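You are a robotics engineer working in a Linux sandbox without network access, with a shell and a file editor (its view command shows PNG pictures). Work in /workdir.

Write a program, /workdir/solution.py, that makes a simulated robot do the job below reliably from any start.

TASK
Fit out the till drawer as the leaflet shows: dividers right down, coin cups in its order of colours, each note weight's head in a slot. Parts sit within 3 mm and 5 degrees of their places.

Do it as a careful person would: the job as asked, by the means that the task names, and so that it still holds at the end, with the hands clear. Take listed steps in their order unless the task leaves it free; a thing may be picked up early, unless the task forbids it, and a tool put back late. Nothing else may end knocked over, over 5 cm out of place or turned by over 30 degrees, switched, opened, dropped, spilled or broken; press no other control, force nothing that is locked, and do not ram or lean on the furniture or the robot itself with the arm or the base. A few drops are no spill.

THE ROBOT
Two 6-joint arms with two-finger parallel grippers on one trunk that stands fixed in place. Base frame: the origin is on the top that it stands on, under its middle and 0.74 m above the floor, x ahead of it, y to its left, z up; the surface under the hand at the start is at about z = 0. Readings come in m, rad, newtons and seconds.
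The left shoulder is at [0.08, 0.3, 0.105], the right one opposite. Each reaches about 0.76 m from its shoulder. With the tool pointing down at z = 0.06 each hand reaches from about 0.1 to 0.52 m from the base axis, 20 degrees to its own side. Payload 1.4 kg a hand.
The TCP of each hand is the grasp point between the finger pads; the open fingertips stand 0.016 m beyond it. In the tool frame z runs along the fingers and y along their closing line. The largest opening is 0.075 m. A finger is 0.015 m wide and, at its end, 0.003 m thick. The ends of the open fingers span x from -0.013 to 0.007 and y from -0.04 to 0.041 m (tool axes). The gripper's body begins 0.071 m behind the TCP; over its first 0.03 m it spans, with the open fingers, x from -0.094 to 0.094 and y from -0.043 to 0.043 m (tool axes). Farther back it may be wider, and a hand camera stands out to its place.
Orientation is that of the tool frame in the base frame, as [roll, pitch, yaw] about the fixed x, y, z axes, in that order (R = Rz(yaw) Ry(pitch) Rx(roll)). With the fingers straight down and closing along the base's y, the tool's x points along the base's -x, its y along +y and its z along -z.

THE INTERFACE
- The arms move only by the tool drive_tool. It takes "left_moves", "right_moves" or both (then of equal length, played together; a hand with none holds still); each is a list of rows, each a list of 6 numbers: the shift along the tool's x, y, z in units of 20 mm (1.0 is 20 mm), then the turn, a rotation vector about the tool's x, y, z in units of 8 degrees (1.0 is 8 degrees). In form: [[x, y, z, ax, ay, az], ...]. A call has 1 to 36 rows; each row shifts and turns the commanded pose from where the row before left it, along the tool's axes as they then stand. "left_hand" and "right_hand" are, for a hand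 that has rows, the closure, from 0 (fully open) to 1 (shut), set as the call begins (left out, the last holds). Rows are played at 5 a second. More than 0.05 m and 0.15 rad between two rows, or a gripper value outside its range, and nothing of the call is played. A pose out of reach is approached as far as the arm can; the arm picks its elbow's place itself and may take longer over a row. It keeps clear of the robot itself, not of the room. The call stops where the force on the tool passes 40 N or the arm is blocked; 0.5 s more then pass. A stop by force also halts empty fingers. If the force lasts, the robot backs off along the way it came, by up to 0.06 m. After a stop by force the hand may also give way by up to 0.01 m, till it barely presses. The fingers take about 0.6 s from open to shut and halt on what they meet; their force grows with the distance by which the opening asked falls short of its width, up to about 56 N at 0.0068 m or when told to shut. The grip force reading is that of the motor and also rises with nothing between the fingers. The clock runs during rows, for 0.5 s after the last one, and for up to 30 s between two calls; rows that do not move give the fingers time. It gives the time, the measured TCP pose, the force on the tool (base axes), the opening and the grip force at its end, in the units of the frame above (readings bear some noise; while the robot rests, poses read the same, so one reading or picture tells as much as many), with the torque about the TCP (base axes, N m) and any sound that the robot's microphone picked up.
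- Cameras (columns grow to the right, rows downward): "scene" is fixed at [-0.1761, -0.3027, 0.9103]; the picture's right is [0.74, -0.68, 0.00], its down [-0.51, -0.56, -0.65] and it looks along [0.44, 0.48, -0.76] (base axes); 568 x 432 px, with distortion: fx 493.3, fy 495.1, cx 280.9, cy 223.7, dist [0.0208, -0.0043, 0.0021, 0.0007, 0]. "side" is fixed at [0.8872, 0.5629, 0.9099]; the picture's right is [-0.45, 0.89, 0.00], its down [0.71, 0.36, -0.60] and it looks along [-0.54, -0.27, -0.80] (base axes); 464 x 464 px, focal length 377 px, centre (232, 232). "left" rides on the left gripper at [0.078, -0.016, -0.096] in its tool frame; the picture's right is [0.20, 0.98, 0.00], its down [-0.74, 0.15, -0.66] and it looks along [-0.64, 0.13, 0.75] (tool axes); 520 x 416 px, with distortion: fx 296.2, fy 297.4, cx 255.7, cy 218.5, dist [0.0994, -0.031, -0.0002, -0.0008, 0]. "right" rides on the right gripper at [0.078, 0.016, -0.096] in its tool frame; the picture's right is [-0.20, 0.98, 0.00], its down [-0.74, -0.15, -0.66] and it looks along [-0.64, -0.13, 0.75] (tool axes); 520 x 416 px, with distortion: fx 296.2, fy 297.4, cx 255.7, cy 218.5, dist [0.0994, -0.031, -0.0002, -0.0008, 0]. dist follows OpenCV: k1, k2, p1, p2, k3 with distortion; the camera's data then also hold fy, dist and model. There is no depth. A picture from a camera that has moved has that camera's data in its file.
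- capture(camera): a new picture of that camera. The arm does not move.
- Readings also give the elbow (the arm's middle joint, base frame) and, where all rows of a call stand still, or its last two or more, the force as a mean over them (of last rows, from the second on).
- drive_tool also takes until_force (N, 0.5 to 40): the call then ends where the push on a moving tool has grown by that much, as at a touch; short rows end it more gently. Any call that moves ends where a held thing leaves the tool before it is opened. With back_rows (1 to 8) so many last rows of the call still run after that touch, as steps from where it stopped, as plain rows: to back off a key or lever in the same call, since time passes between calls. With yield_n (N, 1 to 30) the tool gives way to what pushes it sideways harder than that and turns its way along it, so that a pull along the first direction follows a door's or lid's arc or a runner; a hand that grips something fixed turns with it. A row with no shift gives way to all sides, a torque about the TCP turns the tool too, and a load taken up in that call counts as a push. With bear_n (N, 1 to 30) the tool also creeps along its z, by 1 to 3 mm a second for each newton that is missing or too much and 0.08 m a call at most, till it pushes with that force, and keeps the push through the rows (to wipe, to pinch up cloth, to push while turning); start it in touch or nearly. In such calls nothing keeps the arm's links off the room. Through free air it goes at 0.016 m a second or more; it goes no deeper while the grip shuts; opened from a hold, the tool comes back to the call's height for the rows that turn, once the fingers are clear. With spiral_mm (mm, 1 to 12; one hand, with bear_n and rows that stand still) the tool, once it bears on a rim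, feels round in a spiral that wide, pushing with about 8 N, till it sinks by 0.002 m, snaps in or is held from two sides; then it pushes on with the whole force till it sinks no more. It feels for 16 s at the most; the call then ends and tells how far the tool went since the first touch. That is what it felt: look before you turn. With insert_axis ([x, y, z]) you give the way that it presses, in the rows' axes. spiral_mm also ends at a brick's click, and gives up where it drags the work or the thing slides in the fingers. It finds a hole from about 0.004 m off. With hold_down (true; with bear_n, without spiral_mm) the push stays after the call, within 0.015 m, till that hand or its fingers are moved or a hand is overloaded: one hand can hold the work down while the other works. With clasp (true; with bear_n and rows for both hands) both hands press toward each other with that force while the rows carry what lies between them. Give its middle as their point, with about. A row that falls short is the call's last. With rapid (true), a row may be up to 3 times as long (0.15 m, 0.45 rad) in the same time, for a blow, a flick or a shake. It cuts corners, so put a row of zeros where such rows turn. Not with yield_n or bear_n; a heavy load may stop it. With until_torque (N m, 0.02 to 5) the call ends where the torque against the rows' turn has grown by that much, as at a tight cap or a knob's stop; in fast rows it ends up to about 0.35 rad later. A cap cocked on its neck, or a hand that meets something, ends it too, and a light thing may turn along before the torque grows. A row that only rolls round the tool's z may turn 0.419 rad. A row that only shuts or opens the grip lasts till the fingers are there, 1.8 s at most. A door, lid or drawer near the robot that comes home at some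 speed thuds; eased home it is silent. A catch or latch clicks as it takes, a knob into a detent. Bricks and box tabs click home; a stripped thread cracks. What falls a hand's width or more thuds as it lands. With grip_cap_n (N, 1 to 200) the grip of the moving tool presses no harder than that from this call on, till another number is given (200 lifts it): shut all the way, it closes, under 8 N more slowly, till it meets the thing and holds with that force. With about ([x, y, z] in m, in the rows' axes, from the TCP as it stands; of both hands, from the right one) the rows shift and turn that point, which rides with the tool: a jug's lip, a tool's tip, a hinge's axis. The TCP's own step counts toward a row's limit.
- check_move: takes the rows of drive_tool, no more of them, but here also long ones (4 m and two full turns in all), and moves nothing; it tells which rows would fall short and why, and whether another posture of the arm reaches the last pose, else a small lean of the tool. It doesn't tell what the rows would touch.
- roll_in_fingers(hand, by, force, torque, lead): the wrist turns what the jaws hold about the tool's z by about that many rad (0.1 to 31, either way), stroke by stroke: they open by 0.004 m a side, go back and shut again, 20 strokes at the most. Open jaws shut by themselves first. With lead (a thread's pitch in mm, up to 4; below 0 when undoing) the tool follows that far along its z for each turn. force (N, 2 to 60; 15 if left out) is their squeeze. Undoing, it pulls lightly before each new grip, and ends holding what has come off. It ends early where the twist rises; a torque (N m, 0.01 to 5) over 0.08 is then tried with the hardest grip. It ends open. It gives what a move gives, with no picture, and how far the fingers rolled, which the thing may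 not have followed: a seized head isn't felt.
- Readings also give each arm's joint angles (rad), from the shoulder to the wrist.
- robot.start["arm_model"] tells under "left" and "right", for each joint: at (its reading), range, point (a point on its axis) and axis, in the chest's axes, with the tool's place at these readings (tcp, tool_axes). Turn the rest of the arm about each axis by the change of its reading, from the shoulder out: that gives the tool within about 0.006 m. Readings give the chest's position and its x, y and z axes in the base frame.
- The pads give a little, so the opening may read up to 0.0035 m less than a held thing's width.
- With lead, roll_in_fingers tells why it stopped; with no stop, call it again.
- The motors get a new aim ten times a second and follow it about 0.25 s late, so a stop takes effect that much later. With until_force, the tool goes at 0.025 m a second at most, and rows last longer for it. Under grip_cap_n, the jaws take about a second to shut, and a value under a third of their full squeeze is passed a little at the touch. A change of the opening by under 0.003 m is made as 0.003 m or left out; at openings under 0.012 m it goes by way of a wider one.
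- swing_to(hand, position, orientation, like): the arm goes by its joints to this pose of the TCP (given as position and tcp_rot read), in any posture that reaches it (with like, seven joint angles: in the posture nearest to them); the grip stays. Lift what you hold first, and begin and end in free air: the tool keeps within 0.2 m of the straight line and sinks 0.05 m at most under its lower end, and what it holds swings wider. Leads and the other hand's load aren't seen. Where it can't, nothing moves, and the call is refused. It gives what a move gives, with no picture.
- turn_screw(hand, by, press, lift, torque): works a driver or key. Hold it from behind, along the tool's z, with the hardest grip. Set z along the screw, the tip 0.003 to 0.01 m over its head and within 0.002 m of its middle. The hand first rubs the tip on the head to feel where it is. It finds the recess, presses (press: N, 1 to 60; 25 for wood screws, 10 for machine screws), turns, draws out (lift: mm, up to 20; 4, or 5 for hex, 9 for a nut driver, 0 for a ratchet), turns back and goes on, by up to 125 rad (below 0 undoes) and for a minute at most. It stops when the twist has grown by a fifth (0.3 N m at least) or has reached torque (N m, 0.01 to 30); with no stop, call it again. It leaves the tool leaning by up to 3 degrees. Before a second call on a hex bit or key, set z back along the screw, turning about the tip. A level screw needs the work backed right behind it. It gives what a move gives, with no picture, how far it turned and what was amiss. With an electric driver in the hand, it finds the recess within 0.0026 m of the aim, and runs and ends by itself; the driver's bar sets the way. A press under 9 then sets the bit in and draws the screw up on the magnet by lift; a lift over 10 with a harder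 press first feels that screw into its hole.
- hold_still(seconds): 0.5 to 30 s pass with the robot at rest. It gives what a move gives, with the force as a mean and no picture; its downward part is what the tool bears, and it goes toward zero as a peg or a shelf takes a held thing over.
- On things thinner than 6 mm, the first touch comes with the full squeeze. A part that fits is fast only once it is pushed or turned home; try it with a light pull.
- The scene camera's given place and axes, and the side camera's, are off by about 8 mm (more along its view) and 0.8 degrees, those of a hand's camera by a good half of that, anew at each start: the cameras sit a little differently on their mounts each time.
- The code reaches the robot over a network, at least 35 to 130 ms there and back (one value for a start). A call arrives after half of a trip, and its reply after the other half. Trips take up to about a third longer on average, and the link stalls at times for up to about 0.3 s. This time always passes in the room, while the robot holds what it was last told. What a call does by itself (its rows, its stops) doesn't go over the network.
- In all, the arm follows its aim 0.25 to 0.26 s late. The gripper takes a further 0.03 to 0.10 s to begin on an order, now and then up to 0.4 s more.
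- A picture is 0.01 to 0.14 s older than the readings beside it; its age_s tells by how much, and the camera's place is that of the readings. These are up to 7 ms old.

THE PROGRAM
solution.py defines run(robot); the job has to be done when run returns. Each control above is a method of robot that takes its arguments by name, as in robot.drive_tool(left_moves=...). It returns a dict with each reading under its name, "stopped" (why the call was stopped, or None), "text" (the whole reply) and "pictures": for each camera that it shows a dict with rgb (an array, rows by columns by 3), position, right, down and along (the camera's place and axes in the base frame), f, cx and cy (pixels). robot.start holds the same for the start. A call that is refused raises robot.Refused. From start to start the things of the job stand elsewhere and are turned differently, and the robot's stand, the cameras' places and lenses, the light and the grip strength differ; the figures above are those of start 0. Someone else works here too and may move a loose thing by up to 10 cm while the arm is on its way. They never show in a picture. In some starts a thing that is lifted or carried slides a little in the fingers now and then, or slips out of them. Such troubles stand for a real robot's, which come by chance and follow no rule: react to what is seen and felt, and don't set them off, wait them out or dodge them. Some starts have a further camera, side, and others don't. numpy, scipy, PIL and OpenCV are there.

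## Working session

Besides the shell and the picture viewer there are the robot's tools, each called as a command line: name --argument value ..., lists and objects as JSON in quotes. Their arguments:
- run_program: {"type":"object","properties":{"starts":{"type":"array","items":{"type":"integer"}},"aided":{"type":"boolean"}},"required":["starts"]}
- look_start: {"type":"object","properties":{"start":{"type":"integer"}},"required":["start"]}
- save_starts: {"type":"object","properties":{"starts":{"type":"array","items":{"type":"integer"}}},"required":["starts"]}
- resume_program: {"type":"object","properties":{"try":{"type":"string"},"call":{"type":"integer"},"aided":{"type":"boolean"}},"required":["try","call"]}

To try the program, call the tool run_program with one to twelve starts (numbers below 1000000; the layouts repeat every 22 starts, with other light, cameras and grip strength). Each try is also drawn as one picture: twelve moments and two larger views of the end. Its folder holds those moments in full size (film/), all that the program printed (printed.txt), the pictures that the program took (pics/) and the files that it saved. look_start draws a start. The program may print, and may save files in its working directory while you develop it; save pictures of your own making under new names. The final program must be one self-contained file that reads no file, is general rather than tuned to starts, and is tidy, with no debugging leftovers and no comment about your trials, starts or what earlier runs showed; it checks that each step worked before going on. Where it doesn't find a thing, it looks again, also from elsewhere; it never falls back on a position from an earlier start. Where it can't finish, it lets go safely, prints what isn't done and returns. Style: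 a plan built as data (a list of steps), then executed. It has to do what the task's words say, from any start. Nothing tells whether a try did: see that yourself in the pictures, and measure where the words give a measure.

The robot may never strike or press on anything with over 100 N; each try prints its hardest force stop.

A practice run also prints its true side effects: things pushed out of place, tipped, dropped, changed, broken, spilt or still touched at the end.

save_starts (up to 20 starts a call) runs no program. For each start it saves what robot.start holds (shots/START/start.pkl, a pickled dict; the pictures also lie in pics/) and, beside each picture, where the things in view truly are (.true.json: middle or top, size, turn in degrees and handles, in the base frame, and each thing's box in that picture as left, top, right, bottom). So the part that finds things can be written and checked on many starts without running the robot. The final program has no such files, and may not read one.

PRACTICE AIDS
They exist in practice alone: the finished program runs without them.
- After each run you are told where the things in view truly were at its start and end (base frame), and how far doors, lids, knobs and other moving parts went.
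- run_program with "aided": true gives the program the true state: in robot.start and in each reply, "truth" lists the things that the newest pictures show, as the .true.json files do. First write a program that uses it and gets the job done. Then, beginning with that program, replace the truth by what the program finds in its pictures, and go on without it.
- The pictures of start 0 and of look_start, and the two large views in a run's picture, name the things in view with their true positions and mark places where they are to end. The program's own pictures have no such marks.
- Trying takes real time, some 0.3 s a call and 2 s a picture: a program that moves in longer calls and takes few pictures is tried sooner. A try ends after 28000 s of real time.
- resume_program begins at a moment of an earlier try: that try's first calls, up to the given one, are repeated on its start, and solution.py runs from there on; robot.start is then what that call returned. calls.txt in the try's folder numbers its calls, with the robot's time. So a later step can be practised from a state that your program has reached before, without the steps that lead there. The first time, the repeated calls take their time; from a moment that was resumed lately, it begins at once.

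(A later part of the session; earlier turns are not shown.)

```bash
cd /workdir && cat src/f_room.py src/g_vision.py
```

```text
# ---------------------------------------------------------------- keeping clear, and finding ways

STAND = Shape([(-400, 45, -50, 50, 0, 1000)])                 # the pole between the arms
UNSEEN = Shape([(-100, 900, -900, 900, 0, 75), (490, 900, -900, 900, 0, 290)])
ROOMY = 14 * MM                                               # the gap that a travelling arm keeps
JOINT_EFFORT = np.array([1, 1, 1, 0.7, 0.7, 0.4])


class Part(Frame):
    """A thing on the table.  It has no pose until it has been found."""

    def __init__(self, estimate, name, shape, paint, rest=np.eye(4)):
        super().__init__(estimate)
        self.name, self.shape, self.paint, self.rest = name, shape, paint, rest
        self.grip, self.inspected, self.doubted = None, False, False

    @property
    def known(self):
        return self.local is not None and (not isinstance(self.parent, Part) or self.parent.known)

    def forget(self):
        self.parent = self.local = None

    def jog(self, share):
        """Allows for a move: over the table, or between the finger pads, where a round thing may also spin."""
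        if self.grip is None:
            self.loosen(share * sigmas_of([3, 3, 0], [0, 0, 0.1 / self.shape.radius]), inverse(self.rest))
        else:
            spin = 4 if len(self.shape.posts) else 0.15
            self.loosen(share * sigmas_of([4, 0.1, 4], [0.15, 4, spin]), self.grip.spot)

    @property
    def middle(self):
        return carry(self.pose, self.shape.middle)

    def balls(self, at):
        """Middles and radii of balls that enclose it at this pose."""
        size = np.diff(self.shape.bounds)[:, 0]
        counts = np.ceil(size / 0.024).astype(int)
        grid = [low + (np.arange(n) + 0.5) * side / n for (low, _), side, n in zip(self.shape.bounds, size, counts)]
        middles = np.array(list(itertools.product(*grid)))
        return carry(at, middles), np.full(len(middles), 0.55 * (size / counts).max())


def ball_gaps(middles, radii, others, other_radii):
    """From each ball to the nearest of the other balls."""
    squares = (middles ** 2).sum(-1)[..., None] + (others ** 2).sum(-1) - 2 * middles @ others.T
    return (np.sqrt(np.maximum(squares, 0)) - other_radii).min(-1) - radii


def behind_balls(eye, points, middles, radii):
    """Whether one of the balls stands between the eye and each point.  Also takes arrays of eyes."""
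    rays, middles = points - eye[..., None, :], middles - eye[..., None, :]
    reach = np.linalg.norm(rays, axis=-1, keepdims=True)
    along = (rays / reach) @ np.swapaxes(middles, -1, -2)
    inside = radii ** 2 - (middles ** 2).sum(-1)[..., None, :] + along ** 2
    return ((inside > 0) & (along > 0) & (along < reach)).any(-1)


class Room:
    """The arms and the things around them, as they are believed to stand."""

    def __init__(self, robot):
        self.estimate = Estimate()
        self.arms = {hand: Arm(robot, self.estimate, hand) for hand in HANDS}
        self.random = np.random.default_rng(0)
        self.parts = []
        self.drawer = self.add("drawer", DRAWER, "green wood")
        self.rack = self.add("rack", RACK, "birch")
        self.leaflet = self.add("leaflet", LEAFLET, "white wood", LEAFLET_LEAN)
        self.dividers = [self.add("long divider", LONG, "walnut")] + [
            self.add("short divider", SHORT, "walnut") for _ in CROSSINGS]
        self.cups = {colour: self.add(colour + " cup", CUP, colour) for colour in CUP_COLOURS}
        self.weights = [self.add("note weight", WEIGHT, "brass") for _ in BAYS]
        for divider, x in zip(self.dividers, RACK_SLOTS):
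            divider.put(flat_pose(x * MM, 0, np.pi / 2, 6 * MM), sigmas_of([3, 0.6, 0.3], [1.5, 0.2, 0.4]), self.rack)
        self.surveyed = False

    def add(self, *description):
        self.parts.append(Part(self.estimate, *description))
        return self.parts[-1]

    def family(self, part):
        return [part] + [other for other in self.parts if other.parent is part]

    def other(self, arm):
        return self.arms[HANDS[1 - HANDS.index(arm.hand)]]

    def obstacles(self, but=()):
        held = [arm.held for arm in self.arms.values()]
        found = [(part.shape, part.pose) for part in self.parts if part.known and part not in [*but, *held]]
        return found + [(STAND, np.eye(4))] + ([] if self.surveyed else [(UNSEEN, np.eye(4))])

    def has_space_for(self, part):
        """Whether no other thing stands where this one is thought to be."""
        return all(shape.distance(carry(inverse(at), part.middle)) > (0.01 if shape is part.shape else 0)
                   for shape, at in self.obstacles(self.family(part)) if shape is not UNSEEN)

    def body(self, arm, q=None, opening=None, load=True):
        """The balls of the arm, and of what it holds, in these postures."""
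        q = arm.tool.posture if q is None else q
        middles = arm.chain.balls(q, arm.opening if opening is None else opening)
        if arm.held is None or not load:
            return middles, BALL_RADII
        local, radii = arm.held.balls(arm.held.local)
        tool = arm.chain.tool(q)
        held = local @ np.swapaxes(tool[..., :3, :3], -1, -2) + tool[..., None, :3, 3]
        return np.concatenate([held, middles], -2), np.r_[radii, BALL_RADII]

    def clearance(self, arm, q, opening=None, obstacles=None, load=True, alone=False):
        """The least gap between the arm and anything else, for each of these postures."""
        middles, radii = self.body(arm, q, opening, load)
        front = len(radii) - len(ARM_BALLS)
        folded = np.linalg.norm(middles[..., :front, None, :] - middles[..., None, -7:, :], axis=-1)
        folded = (folded - radii[:front, None] - radii[-7:]).min((-1, -2)) + 5 * MM
        middles, radii = middles[..., :-2, :], radii[:-2]
        gaps = middles[..., 2] - radii
        radii = np.broadcast_to(radii, gaps.shape)
        for shape, at in self.obstacles() if obstacles is None else obstacles:
            local = carry(inverse(at), middles)
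            beyond = np.maximum(local - shape.bounds[:, 1], shape.bounds[:, 0] - local)
            near = np.maximum(np.maximum(beyond[..., 0], beyond[..., 1]), beyond[..., 2]) < radii + 0.04
            gaps[near] = np.minimum(gaps[near], shape.distance(local[near]) - radii[near])
        if not alone:
            gaps = np.minimum(gaps, ball_gaps(middles, radii, *self.body(self.other(arm))) - 0.015)
        return np.minimum(gaps.min(-1), np.minimum(folded, 0.04))

    def is_free(self, arm, start, end, ends, roomy):
        """Whether the straight joint move keeps its distance; near its ends it may have less."""
        path = np.linspace(start, end, int(np.abs(end - start).max() / 0.035) + 3)
        needed = np.full(len(path), roomy)
        for posture, gap in ends:
            needed = np.minimum(needed, gap - 2 * MM + 0.03 * np.linalg.norm(path - posture, axis=1))
        return all((self.clearance(arm, path[part]) >= needed[part]).all() for part in (np.s_[2::5], np.s_[:]))

    def route(self, arm, goal, roomy):
        """The corners of a short free way to the goal, or None."""
        start = arm.tool.posture
        ends = [(q, self.clearance(arm, q)) for q in (start, goal)]
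        if self.is_free(arm, start, goal, ends, roomy):
            return [start, goal]
        count = 500
        corners = start + self.random.choice([0, 0, 0.3, 0.5, 0.7, 1, 1], (count, 1)) * (goal - start)
        corners += self.random.uniform(0, 1, (count, 1)) ** 2 * (
            np.array([0, -0.5, -0.3, 0.2, 0, 0]) + self.random.normal(0, 1, (count, 6)) * [0.4, 0.4, 0.4, 0.4, 0.4, 0.6])
        corners = corners[arm.margin(corners) > 0.03]
        nodes = np.vstack([start, goal, corners[self.clearance(arm, corners) > roomy][:120]])
        lengths = np.linalg.norm((nodes[:, None] - nodes) * JOINT_EFFORT, axis=-1) + 0.05
        checked = set()
        for _ in range(400):
            before = shortest_path(lengths, indices=1, return_predecessors=True)[1]
            if before[0] < 0:
                break
            way = [0]
            while way[-1] != 1:
                way.append(before[way[-1]])
            for a, b in zip(way, way[1:]):
                if (a, b) not in checked and not self.is_free(arm, nodes[a], nodes[b], ends, roomy):
                    lengths[a, b] = lengths[b, a] = np.inf
                    break
                checked.add((a, b))
            else:
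                return list(nodes[way])
        return None

    def travel(self, arm, goal, opening=None):
        for roomy in (ROOMY, ROOMY, 0.6 * ROOMY, 0.3 * ROOMY):
            corners = self.route(arm, goal, roomy)
            if corners is not None:
                if arm.follow(arm.paced(corners, 0.022 if arm.held else 0.03), opening):
                    return
                raise Trouble(f"the {arm.hand} arm was stopped on its way")
        raise Trouble(f"no free way for the {arm.hand} arm")

    def vantages(self, arm, points, distances, subject=None, avoid=None):
        """Free postures from which the arm's camera sees these points, the best first."""
        count, uniform = 12000, self.random.uniform
        aims = Rotation.from_euler("ZYZ", np.c_[uniform(0, 2 * np.pi, count), np.arccos(uniform(-1, -0.45, count)),
                                                uniform(0, 2 * np.pi, count)])
        away = uniform(*distances, count)
        cameras = np.tile(np.eye(4), (count, 1, 1))
        cameras[:, :3, 3] = points.mean(0) - away[:, None] * aims.as_matrix()[:, :, 2]
        cameras[:, :3, :3] = (aims * Rotation.from_rotvec(uniform([-0.5, -0.4, 0], [-0.1, 0.4, 0], (count, 3)))).as_matrix()
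        postures = arm.chain.solve(cameras @ inverse(arm.camera.local))
        usable = np.flatnonzero(arm.margin(postures) > 0.05)[:500]
        usable = usable[self.clearance(arm, postures[usable]) > 1.5 * ROOMY]
        if len(usable) == 0:
            return []
        postures, cameras, away = postures[usable], cameras[usable], away[usable]
        own, radii = self.body(arm, postures)
        eyes = cameras[:, :3, 3]
        local = (points - eyes[:, None]) @ cameras[:, :3, :3]
        seen = (np.abs(local[..., 0]) < 0.76 * local[..., 2]) & (np.abs(local[..., 1]) < 0.64 * local[..., 2])
        before_lens = np.linalg.norm(own[0] - eyes[0], axis=1) > 0.06
        for balls in ((own[:, before_lens], radii[before_lens]), self.body(self.other(arm), load=False)):
            seen &= ~behind_balls(eyes, points, *balls)
        effort = np.linalg.norm((postures - arm.tool.posture) * JOINT_EFFORT, axis=1)
        worth = seen.mean(1) * (distances[0] / away) ** 0.5 * (eyes[:, 2] / away) ** 0.3 - 0.02 * effort
        if avoid:
            worth[ball_gaps(own, radii, *avoid).min(-1) < 0.04] = -1
        best = [i for i in np.argsort(-worth)[:40] if worth[i] > 0]
        for shape, at in self.obstacles([subject]):
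            for i in best if shape is not UNSEEN else []:
                worth[i] *= 1 - 0.9 * shape.hides(carry(inverse(at), eyes[i]), carry(inverse(at), points)).mean()
        return [postures[i] for i in sorted(best, key=lambda i: -worth[i])]


# ---------------------------------------------------------------- fitting edge models to a picture

Outline = namedtuple("Outline", "points pixels normals inward share")
Fit = namedtuple("Fit", "pose information score length share weakest", defaults=(np.zeros((6, 6)), 0, 0, 0, 0))


def sample(image, pixels):
    pixels = np.asarray(pixels, np.float32)
    if pixels.size == 0:
        return np.zeros(pixels.shape[:-1] + image.shape[2:], np.float32)
    table = pixels.reshape(len(pixels), -1, 2)
    values = cv2.remap(image, table, None, cv2.INTER_LINEAR, borderMode=cv2.BORDER_CONSTANT)
    return values.reshape(pixels.shape[:-1] + image.shape[2:])


class View:
    """A picture, with its lens and with what is worked out from its colours."""

    def __init__(self, picture, camera):
        self.camera = camera
        self.image = cv2.GaussianBlur(picture["rgb"].astype(np.float32) / 255, (0, 0), 0.6)
        self.size = np.array(self.image.shape[1::-1])
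        self.focal = np.array([picture["f"], picture.get("fy", picture["f"])])
        self.centre = np.array([picture["cx"], picture["cy"]]) - 0.5
        self.lens = np.array(picture.get("dist", np.zeros(5)), float)
        soft = cv2.GaussianBlur(self.image, (0, 0), 0.7)
        level = 8 * (0.15 + soft.mean(2, keepdims=True))
        across, down = cv2.Sobel(soft, -1, 1, 0) / level, cv2.Sobel(soft, -1, 0, 1) / level
        grain = np.dstack([(across ** 2 - down ** 2).sum(2), (2 * across * down).sum(2)])
        self.grain = grain / (np.linalg.norm(grain, axis=2, keepdims=True) + 0.04 ** 2)
        logs = np.log(self.image + 0.03)
        self.tints = np.dstack([logs[..., 0] - logs[..., 1], logs[..., 2] - logs[..., 1], logs.mean(2)])
        self.cache = {}

    def project(self, points):
        """Pixels of points that are given in the camera's frame."""
        flat = np.clip(points[..., :2] / np.maximum(points[..., 2:], 1e-3), -2, 2)
        x, y = flat[..., 0], flat[..., 1]
        k1, k2, p1, p2, k3 = self.lens
        r2 = np.minimum(x * x + y * y, 2.0)
        gain = 1 + r2 * (k1 + r2 * (k2 + r2 * k3))
        return self.centre + self.focal * np.stack([x * gain + 2 * p1 * x * y + p2 * (r2 + 2 * x * x),
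                                                    y * gain + 2 * p2 * x * y + p1 * (r2 + 2 * y * y)], -1)

    def inside(self, pixels):
        return ((pixels > 3) & (pixels < self.size - 4)).all(-1)

    def slopes(self, at, points):
        """The pixels of a body's points, and how they move with a small shift and turn of the body."""
        seen = carry(at, points)
        pixels = self.project(seen)
        shift = (self.project(seen[:, None] + 1e-5 * at[:3, :3].T) - pixels[:, None]).swapaxes(1, 2) / 1e-5
        return pixels, np.concatenate([shift, np.cross(points[:, None], shift)], 2)

    def paint(self, names):
        """How well each pixel matches one of these paints, from 0 to 1.  The tints must be balanced."""
        if names not in self.cache:
            matches = []
            for paint in (PAINTS[name] for name in names.split()):
                hue, level, line = self.tints[..., :2], self.tints[..., 2], np.array(paint.line, np.float32)
                width = paint.width + 0.006 / (self.image.mean(2) + 0.03)
                outside = np.maximum(np.maximum(paint.levels[0] - level, level - paint.levels[1]), 0) / 0.25
                for start, way in zip(line, np.diff(line, axis=0)):
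                    off = hue - start - np.clip((hue - start) @ way / (way @ way), 0, 1)[..., None] * way
                    matches.append(1 / (1 + ((off[..., 0] ** 2 + off[..., 1] ** 2) / width ** 2 + outside ** 2) ** 2))
            if "brass" in names or "white" in names:
                matches.append(np.clip((self.image[..., :2].min(2) - 0.9) * 20, 0, 1))
            self.cache[names] = np.max(matches, 0).astype(np.float32)
        return self.cache[names]

    def field(self, paint, blur):
        """The direction of the edges beside this paint, and the paint itself, blurred."""
        if (paint, blur) not in self.cache:
            near = 0.3 + 0.7 * cv2.dilate(self.paint(paint), np.ones((5, 5)))
            self.cache[paint, blur] = cv2.GaussianBlur(
                np.dstack([self.grain * near[..., None] * (0.6 + 0.55 * blur), self.paint(paint)]), (0, 0), blur)
        return self.cache[paint, blur]


def outline(view, shape, at, hidden):
    """The edge samples that the picture should show, some three pixels apart."""
    eye = inverse(at)[:3, 3]
    edges = shape.edges(eye)
    seen = carry(at, edges.points)
    pixels = view.project(seen)
    ways = view.project(seen + (edges.ways * edges.length[:, None]) @ at[:3, :3].T) - pixels
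    chosen = np.flatnonzero((np.arange(len(seen)) * 0.618) % 1 < np.linalg.norm(ways, axis=1) / 3)
    chosen = chosen[~shape.hides(eye, edges.points[chosen])]
    possible = max(len(chosen), 1)
    chosen = chosen[view.inside(pixels[chosen]) & (seen[chosen, 2] > 0.03)]
    chosen = chosen[~hidden(seen[chosen])]
    normals = unit(ways[chosen]) @ [[0, 1], [-1, 0]]
    over = view.project(seen[chosen, None] + MM * edges.faces[chosen] @ at[:3, :3].T) - pixels[chosen, None]
    inward = np.sign((over * normals[:, None]).sum(2)).sum(1) / 2
    return Outline(edges.points[chosen], pixels[chosen], normals, inward, len(chosen) / possible)


def edge_candidates(view, paint, lines, reach):
    """Along each sample's normal: the offsets of the steps in colour, and how much each looks the part."""
    steps = np.arange(-reach - 2, reach + 2.1, 0.5)
    across = lines.pixels[:, None] + steps[:, None] * lines.normals[:, None]
    along = lines.normals[:, None] @ [[0, 1.2], [-1.2, 0]]
    colours = sum(sample(view.image, across + k * along) for k in (-1, 0, 1)) / 3
    level = 0.15 + (colours[:, 4:] + colours[:, :-4]).mean(2) / 2
    change = np.linalg.norm(colours[:, 4:] - colours[:, :-4], axis=2)
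    before, here, after = change[:, 1:-3], change[:, 2:-2], change[:, 3:-1]
    peak = (here > before) & (here >= after)
    offsets = steps[4:-4] + 0.25 * peak * (before - after) / np.minimum(before - 2 * here + after, -1e-9)
    strength = peak * np.clip((here / level[:, 2:-2] - 0.03) / 0.15, 0, 1)
    painted = sample(view.paint(paint), across)
    behind, ahead, inward = painted[:, :-8], painted[:, 8:], lines.inward[:, None]
    own, other = np.where(inward > 0, ahead, behind), np.where(inward > 0, behind, ahead)
    fitting = np.where(inward == 0, np.maximum(own, other) * (0.6 + 0.4 * np.minimum(own, other)), own * (1 - 0.3 * other))
    return offsets, strength * (0.15 + 0.85 * fitting)


def rough_fits(view, paint, guess, lines, root, random):
    """Anneals a swarm of poses, drawn around the guess, on blurred edges.  Gives its best ones."""
    some = random.permutation(len(lines.points))[:160]
    pixels, slopes = view.slopes(guess, lines.points[some])
    slopes = slopes @ root
    x, y = lines.normals[some].T
    wanted = np.stack([x * x - y * y, 2 * x * y, np.full(len(x), 0.3)], 1) / len(x)
    metric = np.einsum("nij,nik->jk", slopes, slopes) / len(x)
    swarm, step = random.normal(0, 1.2, (700, 6)), np.sqrt(np.trace(metric))
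    while True:
        blur = 2.0 ** np.clip(np.round(np.log2(0.35 * step)), 0, 3)
        places = pixels + (swarm @ slopes.reshape(-1, 6).T).reshape(len(swarm), -1, 2)
        scores = sample(view.field(paint, blur), places).reshape(len(swarm), -1) @ wanted.ravel()
        best = swarm[np.argsort(0.006 * (swarm ** 2).sum(1) - scores)[:50]]
        step *= 0.7
        if step < 0.8:
            break
        jitter = np.linalg.cholesky(np.linalg.inv(np.eye(6) * 3 + 8 * metric / step ** 2))
        swarm = np.vstack([best, np.repeat(best, 10, 0) + random.normal(0, 1, (500, 6)) @ jitter.T])
    distinct = []
    for member in best:
        if all((member - other) @ metric @ (member - other) > 5 for other in distinct):
            distinct.append(member)
    return [guess @ from_twist(root @ member) for member in distinct[:3]]


def refine(view, part, at, guess, prior, hidden):
    """Draws the pose onto the nearest edges, held back by the prior's information about the guess."""
    for turn, reach in enumerate((4, 3, 2, 2)):
        if turn % 2 == 0:
            lines = outline(view, part.shape, at, hidden)
        if len(lines.points) < 8:
            return Fit(at)
        lines = lines._replace(pixels=view.project(carry(at, lines.points)))
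        offsets, worth = edge_candidates(view, part.paint, lines, reach)
        chosen = np.arange(len(offsets)), (worth * np.exp(-2 * (offsets / reach) ** 2)).argmax(1)
        offsets, worth = offsets[chosen], worth[chosen]
        rows = np.einsum("ni,nij->nj", lines.normals, view.slopes(at, lines.points)[1])
        astray, step = to_twist(inverse(guess) @ at), np.zeros(6)
        for width in (0.6 * reach, 0.4 * reach, 0.3 * reach):
            weights = worth / (1 + ((offsets - rows @ step) / width) ** 2) ** 2 / 0.5 ** 2
            information = rows.T @ (rows * weights[:, None])
            step = np.linalg.solve(information + prior, rows.T @ (weights * offsets) - prior @ astray)
        at = at @ from_twist(step)
    matched = worth * np.exp(-0.5 * ((offsets - rows @ step) / 0.8) ** 2)
    facing = (lines.normals @ turns(2, np.arange(12) * np.pi / 12)[:, :2, 0].T) ** 6
    weakest = (matched @ facing / (facing.sum(0) + 2)).min()
    return Fit(at, information, matched.mean(), 3 * len(worth), lines.share, weakest)


def fit(view, part, guess, spread, hidden, random):
    """The part's best pose in the camera's frame, near the guess, whose errors have this spread."""
    lines = outline(view, part.shape, guess, hidden)
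    if len(lines.points) < 8:
        return Fit(guess)
    root = np.linalg.cholesky(spread + 1e-12 * np.eye(6))
    prior = np.linalg.inv(root @ root.T)
    doubt = np.sqrt(((view.slopes(guess, lines.points)[1] @ root) ** 2).sum((1, 2)).mean())
    starts = [guess] + (rough_fits(view, part.paint, guess, lines, root, random) if doubt > 1.2 else [])

    def merit(found):
        astray = to_twist(inverse(guess) @ found.pose)
        return found.score * min(1, found.length / (2.4 * len(lines.points))) - 0.004 * astray @ prior @ astray

    return max((refine(view, part, at, guess, prior, hidden) for at in starts), key=merit)


# ---------------------------------------------------------------- searching a picture for a thing

Template = namedtuple("Template", "points ways marks")


def template(members, random):
    """What is seen from most sides of a group of (shape, pose, paint): edges, and spots of each paint."""
    eyes = np.vstack([[0, 0, 2], turns(2, np.arange(8) * np.pi / 4) @ [1, 0, 1.6]])

    def exposed(points):
        hidden = [np.any([shape.hides(carry(inverse(at), eye), carry(inverse(at), points))
                          for shape, at, _ in members], 0) for eye in eyes]
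        return random.permutation(np.flatnonzero(np.sum(hidden, 0) <= 3))

    edges = [(shape.edges(carry(inverse(at), eyes[0])), at) for shape, at, _ in members]
    points = np.vstack([carry(at, some.points) for some, at in edges])
    ways = np.vstack([some.ways @ at[:3, :3].T for some, at in edges])
    chosen, marks = exposed(points)[:130], {}
    for shape, at, paint in members:
        for name, boxes in zip(paint.split(), shape.patches):
            sizes = np.diff(boxes)[..., 0]
            areas = (sizes.prod(1, keepdims=True) / sizes).ravel()
            box, axis = np.divmod(random.choice(len(areas), 300, p=areas / areas.sum()), 3)
            shares = random.uniform(0.1, 0.9, (300, 3))
            shares[np.arange(300), axis] = random.integers(0, 2, 300)
            marks.setdefault(name, []).extend(carry(at, boxes[box, :, 0] + shares * sizes[box]))
    marks = {name: np.array(spots)[exposed(np.array(spots))[:40]] for name, spots in marks.items()}
    return Template(points[chosen], ways[chosen], marks)


def propose(view, pattern, unexplained, random, count=6):
    """The likeliest places (x, y, yaw) of a template on the table."""
    camera = view.camera.pose
    paint = " ".join(pattern.marks)
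    spots = np.vstack(list(pattern.marks.values()))
    rows, columns = np.nonzero(cv2.erode(view.paint(paint) * unexplained, np.ones((2, 2))) > 0.5)
    flat = cv2.undistortPoints((np.c_[columns, rows] - view.centre)[:, None] / view.focal, np.eye(3), view.lens) \
        if len(rows) > 30 else np.zeros((0, 1, 2))
    rays = np.c_[flat[:, 0], np.ones(len(flat))] @ camera[:3, :3].T
    ground = camera[:3, 3] + rays * ((spots[:, 2].mean() - camera[2, 3]) / np.minimum(rays[:, 2], -1e-3))[:, None]
    on_table = (ground[:, 0] > -0.1) & (ground[:, 0] < 0.85) & (np.abs(ground[:, 1]) < 0.85)
    if on_table.sum() < 30:
        return []
    rays, ground = rays[on_table], ground[on_table]
    crowd = np.unique(np.floor(ground[:, :2] / 0.015), axis=0, return_inverse=True)[1].ravel()
    chances = 1 / np.sqrt(np.bincount(crowd)[crowd])
    draws = 5000
    rays = rays[random.choice(len(rays), draws, p=chances / chances.sum())]
    yaws = random.uniform(-np.pi, np.pi, draws)
    spot = (turns(2, yaws) @ spots[random.integers(0, len(spots), draws), :, None])[..., 0]
    places = np.c_[(camera[:3, 3] + rays * ((spot[:, 2] - camera[2, 3]) / rays[:, 2])[:, None] - spot)[:, :2], yaws]
    size = np.linalg.norm(pattern.points[:, :2], axis=1).mean()
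    pixel = np.median(np.linalg.norm(ground - camera[:3, 3], axis=1)) / view.focal[0]

    def scores(places, blur):
        turned = (camera[:3, :3].T @ turns(2, places[:, 2])).swapaxes(1, 2).astype(np.float32)
        origins = carry(inverse(camera), np.c_[places[:, :2], np.zeros(len(places))])[:, None].astype(np.float32)
        seen, ways = pattern.points @ turned + origins, pattern.ways @ turned
        ways = unit(ways[..., :2] * seen[..., 2:] - seen[..., :2] * ways[..., 2:])
        grain = sample(view.field(paint, blur), view.project(seen))
        total = (grain[..., 0] * (ways[..., 1] ** 2 - ways[..., 0] ** 2) - grain[..., 1] * 2 * ways[..., 0] * ways[..., 1]).mean(1)
        return total + 0.4 * np.mean([sample(view.field(name, blur), view.project(points @ turned + origins))[..., 2].mean(1)
                                      for name, points in pattern.marks.items()], 0)

    def distinct(places, values, most):
        kept = []
        for place in places[np.argsort(-values)[:800]]:
            if len(kept) < most and all(np.hypot(*(place - other)[:2]) > 0.3 * size
                                        or abs(wrap(place[2] - other[2])) > 0.5 for other in kept):
                kept.append(place)
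        return np.array(kept)

    blur = 2.0 ** np.clip(np.round(np.log2(size / pixel / 12)), 1, 3)
    places, step = distinct(places, scores(places, blur), 4 * count), 0.15 * size
    while step > 0.6 * pixel:
        blur = max(min(blur, 2.0 ** np.round(np.log2(0.6 * step / pixel))), 2.0 if size > 0.08 else 1.0)
        tried = places[:, None] + random.normal(0, step, (len(places), 40, 3)) * [1, 1, 1 / size] * (np.arange(40) > 0)[:, None]
        values = scores(tried.reshape(-1, 3), blur).reshape(len(places), -1)
        places, step = tried[np.arange(len(places)), values.argmax(1)], 0.65 * step
    values = scores(places, blur)
    return distinct(places[values > 0.25], values[values > 0.25], count)
```

```bash
cd /workdir && cat src/h_eyes.py src/i_grips.py src/j_scout.py
```

```text
# ---------------------------------------------------------------- looking at things

TABLE_TINT = (-0.07, 0.1, -0.65)
Find = namedtuple("Find", "quality pose")


def is_good(found):
    return found.score > 0.4 and found.length > 70 and found.share > 0.3 or found.score > 0.65 and found.length > 300


class Eyes:
    """Takes pictures and brings the room's beliefs into line with them."""

    def __init__(self, robot, room):
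        self.robot, self.room = robot, room
        self.cameras = {hand: arm.camera for hand, arm in room.arms.items()}
        for name, picture in robot.start["pictures"].items():
            if name not in HANDS:
                self.cameras[name] = Frame(room.estimate)
                self.cameras[name].put(camera_pose(picture), sigmas_of([10, 10, 20], 1.0))
        self.table_tints = {name: [] for name in self.cameras}

    def take(self, name):
        return self.develop(name, self.robot.capture(camera=name)["pictures"][name])

    def develop(self, name, picture):
        """Makes a view of a picture, balancing its colours on the table, the bluest large thing in sight."""
        view = View(picture, self.cameras[name])
        points = carry(inverse(view.camera.pose), self.room.random.uniform([0.05, -0.45, 0], [0.55, 0.45, 0], (800, 3)))
        points = points[view.inside(view.project(points)) & (points[:, 2] > 0.05)]
        self.table_tints[name] += list(sample(view.tints, view.project(points[~self.hider(view, None)(points)])))
        tints = np.array(self.table_tints[name] or [TABLE_TINT])
        blueness = tints[:, 1] - tints[:, 0]
        view.tints -= np.median(tints[np.abs(blueness - np.percentile(blueness, 80, method="nearest")) < 0.06], 0)
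        return view

    def hider(self, view, part):
        """A test of whether the robot or another thing hides points, given in the camera's frame."""
        back = inverse(view.camera.pose)
        bodies = [self.room.body(arm, load=False) for arm in self.room.arms.values()]
        middles, radii = carry(back, np.vstack([body[0] for body in bodies])), np.tile(BALL_RADII, 2)
        keep = np.linalg.norm(middles, axis=1) > 0.055
        others = [(other.shape, inverse(back @ other.pose)) for other in self.room.parts
                  if other.known and other is not part]

        def hidden(points):
            eye = np.zeros(3)
            out = behind_balls(eye, points, middles[keep], radii[keep] + MM)
            for shape, into in others:
                middle = carry(inverse(into), shape.middle)
                near = ~out & behind_balls(eye, 10 * points, middle[None], np.array([shape.radius]))
                near |= ~out & (np.linalg.norm(middle) < shape.radius)
                if near.any():
                    out[near] = shape.hides(into[:3, 3], carry(into, points[near]))
            return out
        return hidden

    def believe(self, view, part, found):
        """Takes a fit into the filter, less what the guess had added to it."""
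        jacobian = part.jacobian(view.camera)
        step = to_twist(inverse(part.seen_from(view.camera)) @ found.pose)
        pull = found.information @ step + np.linalg.solve(part.spread(view.camera) + 1e-12 * np.eye(6), step)
        floor = np.diag(sigmas_of(0.15, 0.15 * MM / part.shape.radius / DEG) ** 2)
        soften = np.linalg.inv(np.eye(6) + found.information @ floor)
        self.room.estimate.absorb(jacobian, soften @ found.information, soften @ pull)

    def measure(self, view, part):
        return fit(view, part, part.seen_from(view.camera), part.spread(view.camera),
                   self.hider(view, part), self.room.random)

    def track(self, view, watched=()):
        """Measures the watched things, even if they have shifted, or else all known things.  Gives the fits."""
        fits, estimate = {}, self.room.estimate
        known = [part for part in watched or self.room.parts if part.known]
        for part in sorted(known, key=lambda part: part.parent is not None):
            fits[part] = self.measure(view, part)
            if watched and fits[part].score < 0.6 and fits[part].length > 70:
                kept = estimate.save()
                part.jog(2)
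                view.camera.parent.strain(3)
                again = self.measure(view, part)
                if is_good(again) and again.score > fits[part].score + 0.1:
                    fits[part] = again
                else:
                    estimate.restore(kept)
            if is_good(fits[part]):
                self.believe(view, part, fits[part])
        return fits

    def try_place(self, view, part, at, pattern):
        """Puts a thing, with what it carries, about here and fits it to the view.  Tells how well it fits."""
        part.put(flat_pose(*at), sigmas_of([300, 300, 0.3], [0.1, 0.1, 4 if part.shape.radius > 0.1 else 8]))
        reach = np.linalg.norm(part.pose[:3, 3] - view.camera.pose[:3, 3])
        self.room.estimate.absorb(part.jacobian(view.camera)[:2], np.eye(2) / (0.015 * reach) ** 2, np.zeros(2))
        part.shift(part.rest)
        fits = []
        for member in self.room.family(part):
            fits.append(self.measure(view, member))
            if fits[-1].length > 70 and fits[-1].score > 0.25:
                self.believe(view, member, fits[-1])
        lengths = [found.length for found in fits]
        if sum(lengths) < 100 or np.mean([found.share for found in fits]) < 0.6:
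            return 0
        score, weakest = np.average([(found.score, found.weakest) for found in fits], 0, lengths)
        at, hidden, painted = part.seen_from(view.camera), self.hider(view, part), []
        for paint, spots in pattern.marks.items():
            spots = carry(inverse(part.rest), spots)
            seen = carry(at, spots[~part.shape.hides(inverse(at)[:3, 3], spots)])
            pixels = view.project(seen[view.inside(view.project(seen)) & ~hidden(seen)])
            painted.append((sample(view.paint(paint), pixels).sum() + 0.5) / (len(pixels) + 1))
        return np.cbrt(score * weakest * min(painted))

    def unexplained(self, view):
        """Marks the pixels that show neither the robot nor a known thing."""
        mask = np.ones(view.image.shape[:2], np.float32)
        back = inverse(view.camera.pose)
        for part in self.room.parts:
            if part.known:
                for box in part.shape.boxes:
                    corners = carry(back @ part.pose, list(itertools.product(*box)))
                    if corners[:, 2].min() > 0.02:
                        cv2.fillConvexPoly(mask, cv2.convexHull(view.project(corners).round().astype(np.int32)), 0)
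        for arm in self.room.arms.values():
            for middle, radius in zip(carry(back, self.room.body(arm, load=False)[0]), BALL_RADII):
                if middle[2] > 1.5 * radius and np.abs(middle[:2]).max() < 1.2 * middle[2]:
                    cv2.circle(mask, view.project(middle).round().astype(int), int(view.focal[0] * radius / middle[2]), 0, -1)
        return cv2.erode(mask, np.ones((5, 5)))

    def search(self, view, part, enough):
        """Seeks a thing anew and takes its best place if that fits well enough.  Gives the fit and the pose."""
        estimate, random = self.room.estimate, self.room.random
        pattern = template([(member.shape, part.rest if member is part else member.local, member.paint)
                            for member in self.room.family(part)], random)
        kept = estimate.save()
        part.forget()
        blank, best = estimate.save(), Find(0, None)
        for place in propose(view, pattern, self.unexplained(view), random):
            quality = self.try_place(view, part, place, pattern)
            if quality > best.quality and self.room.has_space_for(part):
                best = Find(quality, part.pose)
                kept = estimate.save() if quality >= enough else kept
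            estimate.restore(blank)
        estimate.restore(kept)
        return best

    def is_turned_round(self, view, part):
        """Whether the edges that only one of its ends has speak for the thing standing the other way round."""
        poses = [part.seen_from(view.camera) @ turn for turn in (np.eye(4), HALF_TURN)]
        lines = [outline(view, part.shape, at, self.hider(view, part)) for at in poses]
        support = []
        for own, other in (lines, lines[::-1]):
            if min(len(own.pixels), len(other.pixels)) < 8:
                return False
            apart = np.linalg.norm(own.pixels[:, None] - other.pixels, axis=-1).min(1) > 2.5
            offsets, worth = edge_candidates(view, part.paint, own, 2)
            support.append(((worth * np.exp(-0.5 * offsets ** 2)).max(1) - 0.3)[apart].sum())
        return support[1] > max(support[0], 0) + 1.5


# ---------------------------------------------------------------- choosing grips, and places to change them

PAD = 6 * MM                         # the middle of the finger pads lies this far beyond the TCP
RISE = 72 * MM                       # a lift that takes any thing over the drawer's rim
Grip = namedtuple("Grip", "pose spot width opening cost")
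Leg = namedtuple("Leg", "cost arm part grip place final")


def grips_on(shape, spots, yaws, width, opening):
    """The grips from above that leave the open fingers clear.  A spot is x, y and z in mm, and a cost."""
    fingers = HAND_BALLS[:, :3] + np.outer(HAND_BALLS[:, 4], [0, opening * MM / 2, 0])
    grips = []
    for (x, y, z, cost), yaw, lean in itertools.product(spots, yaws, range(-48, 49, 8)):
        spot = flat_pose(x * MM, y * MM, yaw * DEG, z * MM)
        grip = spot @ pose(turn=(0, np.pi + lean * DEG, 0)) @ pose((0, 0, -PAD))
        if (shape.distance(carry(grip, fingers)) - HAND_BALLS[:, 3]).min() > 2 * MM:
            grips.append(Grip(grip, spot, width * MM, opening * MM, cost + (lean / 30) ** 2))
    return grips


GRIPS = {
    LONG: grips_on(LONG, [(x, 0, 33, (x / 60) ** 2) for x in (-110, -60, -42, -22, 22, 42, 60, 110)], (0, 180), 6, 24),
    SHORT: grips_on(SHORT, [(x, 0, 33, (x / 50) ** 2) for x in (-90, -75, -15, 0, 15, 30, 50, 75)], (0, 180), 6, 24),
    CUP: grips_on(CUP, [(0, y, z, (y / 20) ** 2 + (z - 29) / 6) for y in range(-15, 16, 5) for z in (29, 35)], (90, 270), 4, 24)
    + grips_on(CUP, [(x, 0, 24, 1) for x in (-6, 6)], (0, 180), 64, 75),
    WEIGHT: grips_on(WEIGHT, [(0, -0.8, 32, 0)], range(0, 360, 15), 12, 34),
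}


class Planner:
    """Finds the next move that brings a thing to its place: straight there, or by way of the table."""

    CHANGE = 3.0                     # what putting a thing down on the way costs

    def __init__(self, room):
        self.room = room

    def strains(self, arm, places, grips):
        """For each place and grip, a cost that grows as the arm nears its limits on the way up from there."""
        tools = np.asarray(places)[:, None] @ np.array([grip.pose for grip in grips])
        margin = np.min([arm.margin(arm.chain.solve(lifted(tools, height))) for height in (0, RISE)], 0)
        return np.where(margin > 0.05, 0.15 / np.maximum(margin, 0.05), np.inf)

    def is_clear(self, leg, place):
        """Whether the open hand can come down on the thing at this place."""
        tools = np.array([lifted(place @ leg.grip.pose, height) for height in (0, 0.02, 0.045, RISE)])
        return self.room.clearance(leg.arm, leg.arm.chain.solve(tools), leg.grip.opening,
                                   self.room.obstacles([leg.part]), load=False, alone=True).min() > 2.5 * MM

    def options(self, part, places):
        """The legs that end at one of these places, with any arm and grip that can be used there."""
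        legs, grips = [], GRIPS[part.shape]
        for arm in self.room.arms.values():
            costs = self.strains(arm, places, grips) + [grip.cost for grip in grips]
            legs += [Leg(costs[i, k], arm, part, grips[k], places[i], True) for i, k in np.argwhere(costs < np.inf)]
        return [leg for leg in legs if self.is_clear(leg, leg.place)]

    def free_spots(self, part):
        """Poses on the table between the arms that leave room round the thing, and a cost for crowding."""
        spots = np.array([flat_pose(*spot) for spot in itertools.product(
            np.arange(0.11, 0.48, 0.025), np.arange(-0.35, 0.36, 0.025), np.arange(0, 360, 20) * DEG)])
        local, radii = part.balls(np.eye(4))
        middles = local @ np.swapaxes(spots[:, :3, :3], 1, 2) + spots[:, None, :3, 3]
        gaps = np.min([shape.distance(carry(inverse(at), middles)) for shape, at in self.room.obstacles([part])]
                      + [np.linalg.norm(middles[..., :2] - arm.chain.base[:2], axis=-1) - 0.11
                         for arm in self.room.arms.values()], 0)
        gaps = np.minimum(gaps - radii, middles[..., 0] - 0.06).min(1)
        return spots[gaps > 0.01], 0.02 / gaps[gaps > 0.01]

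    def resting_place(self, arm):
        """A free spot where the arm can set down what it holds."""
        part = arm.held
        leg = Leg(0, arm, part, part.grip._replace(pose=inverse(part.local)), None, False)
        spots, crowding = self.free_spots(part)
        costs = self.strains(arm, spots, [leg.grip])[:, 0] + crowding
        for i in np.argsort(costs)[:300]:
            if costs[i] < np.inf and self.is_clear(leg, spots[i]):
                return spots[i]
        raise Trouble(f"no place to set down the {part.name}")

    def cheapest(self, spots, legs):
        """For each spot: the least cost of using one of these legs' grips there, and that leg."""
        legs = sorted(legs, key=lambda leg: leg.cost)[:80]
        costs = np.hstack([self.strains(leg.arm, spots, [leg.grip]) + leg.cost for leg in legs])
        return costs.min(1), [legs[i] for i in costs.argmin(1)]

    def next_leg(self, part, goals):
        """The first leg of the best way to one of the goals, with the cost of the whole way, or None."""
        picks, puts = self.options(part, [part.pose]), self.options(part, goals)
        ways = [put._replace(cost=pick.cost + put.cost - put.grip.cost) for pick in picks for put in puts
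                if pick.arm is put.arm and pick.grip is put.grip]
        if picks and puts and all(way.cost > 2 * self.CHANGE for way in ways):
            spots, crowding = self.free_spots(part)
            (first_costs, firsts), (second_costs, seconds) = self.cheapest(spots, picks), self.cheapest(spots, puts)
            costs = first_costs + second_costs + crowding + self.CHANGE
            ways += itertools.islice((
                firsts[i]._replace(cost=costs[i], place=spots[i], final=False) for i in np.argsort(costs)[:300]
                if costs[i] < np.inf and self.is_clear(firsts[i], spots[i]) and self.is_clear(seconds[i], spots[i])), 1)
        return min(ways, key=lambda way: way.cost, default=None)


# ---------------------------------------------------------------- finding the things

SURE, LIKELY, FAINT = 0.6, 0.48, 0.3                     # qualities of a find
BEARINGS = (0.7, 0.27, -0.16, -0.59, -1.02, -1.45, -1.88)


def raised(bearing):
    """A posture high over the table with the camera looking down."""
    return np.array([bearing, -0.35, 1.62, 1.45, 1.25, 1.72])


class Scout:
    """Moves the hand cameras about to find things and to check on them."""

    def __init__(self, room, eyes):
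        self.room, self.eyes = room, eyes
        self.hints = []

    def park(self, arm):
        if np.abs(arm.tool.posture - raised(-1.02)).max() > 0.2:
            self.room.travel(arm, raised(-1.02), None if arm.held else 0)

    def missing(self):
        return [part for part in self.room.parts if not part.known and not isinstance(part.parent, Part)]

    def scan(self, name, enough):
        """Takes a picture and seeks all missing things in it.  Doubtful finds are kept as hints."""
        view = self.eyes.take(name)
        self.eyes.track(view)
        failed = set()
        for part in self.missing():
            if part.name not in failed:
                found = self.eyes.search(view, part, enough)
                if not part.known:
                    failed.add(part.name)
                    if found.quality > FAINT:
                        self.hints.append((found, part.name))

    def sweep(self):
        """Swings each hand camera over its side of the table, then asks the fixed cameras."""
        for arm in self.room.arms.values():
            self.park(arm)
        for arm in self.room.arms.values():
            for bearing in BEARINGS:
                self.room.travel(arm, raised(bearing))
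                self.scan(arm.hand, SURE)
            self.park(arm)
        for name in self.eyes.cameras:
            if name not in HANDS:
                self.scan(name, SURE + 0.06)

    def follow_hints(self):
        hints, self.hints = sorted(self.hints, key=lambda hint: -hint[0].quality)[:12], []
        for found, name in hints:
            part = next((part for part in self.missing() if part.name == name), None)
            if part is not None:
                part.put(found.pose, sigmas_of([15, 15, 1], [0.3, 0.3, 8]))
                if not self.room.has_space_for(part) or not self.inspect(part, anew=True):
                    part.forget()

    def comb(self, wanted):
        """Looks over the table patch by patch, from close by, till the wanted things are found."""
        for x, y in itertools.product((0.6, 0.4, 0.2), (0, 0.25, -0.25, 0.5, -0.5)):
            if all(part.known for part in wanted):
                return
            patch = np.array(list(itertools.product((x - 0.1, x + 0.1), (y - 0.12, y + 0.12), (0, 0.1))))
            for arm in itertools.islice(self.views_of(patch, (0.3, 0.55)), 1):
                self.scan(arm.hand, SURE)
            self.follow_hints()

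    def find(self, wanted):
        """Makes sure that it is known where these things are."""
        for seek in (self.sweep, lambda: self.comb(wanted)):
            if not all(part.known for part in wanted):
                seek()
                self.follow_hints()
                self.room.surveyed = self.room.leaflet.known
        for part in wanted:
            if not part.known:
                raise Trouble(f"the {part.name} was not found")

    def views_of(self, points, distances, subject=None):
        """Brings a free hand's camera to one good view of the points after another."""
        arms = sorted(self.room.arms.values(), key=lambda arm: np.linalg.norm(arm.chain.base - points.mean(0)))
        for arm in (arm for arm in arms if arm.held is None):
            self.park(self.room.other(arm))
            for posture in self.room.vantages(arm, points, distances, subject)[::12]:
                try:
                    self.room.travel(arm, posture, 0)
                except Trouble:
                    continue
                yield arm

    def inspect(self, part, anew=False):
        """Looks at a thing from close by and seeks it there if it is not in its place.  Tells whether it is seen."""
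        distances = (0.27, 0.55) if part.shape.radius > 0.1 else (0.19, 0.4)
        for arm in itertools.islice(self.views_of(carry(part.pose, part.shape.corners), distances, part), 2):
            view = self.eyes.take(arm.hand)
            if is_good(self.eyes.track(view)[part]) and not anew or self.eyes.search(view, part, LIKELY).quality >= LIKELY:
                if self.eyes.is_turned_round(view, part):
                    part.shift(HALF_TURN)
                    part.loosen(sigmas_of([3, 3, 0], [0, 0, 3]))
                    self.eyes.track(view)
                return True
        return False

    def locate(self, part):
        """Makes sure of where a thing is: by a close look or, failing that, by a new search."""
        if not (part.known and self.inspect(part)):
            part.forget()
            self.find([part])
            self.inspect(part)
        for member in self.room.family(part):
            member.inspected, member.doubted = True, False

    def read_leaflet(self):
        """The colours of the cups in the leaflet's plan, from left to right."""
        leaflet = self.room.leaflet
        spots = np.array(PLAN_CUPS)[:, None] + [(x * MM, 0, z * MM) for x in (-8, -5, 5, 8) for z in (-5, 0, 5)]
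        matches = np.zeros((4, 4))
        for arm in self.views_of(carry(leaflet.pose, leaflet.shape.boxes[1].T), (0.25, 0.5), leaflet):
            view = self.eyes.take(arm.hand)
            seen = is_good(self.eyes.track(view)[leaflet])
            pixels = view.project(carry(leaflet.seen_from(view.camera), spots))
            if seen and view.inside(pixels).all():
                matches += [sample(view.paint(colour), pixels).mean(1) for colour in CUP_COLOURS]
                ranked = sorted((matches[order, range(4)].sum(), order) for order in itertools.permutations(range(4)))
                if ranked[-1][0] > ranked[-2][0] + 0.4:
                    return [CUP_COLOURS[i] for i in ranked[-1][1]]
        raise Trouble("the leaflet could not be read")
```

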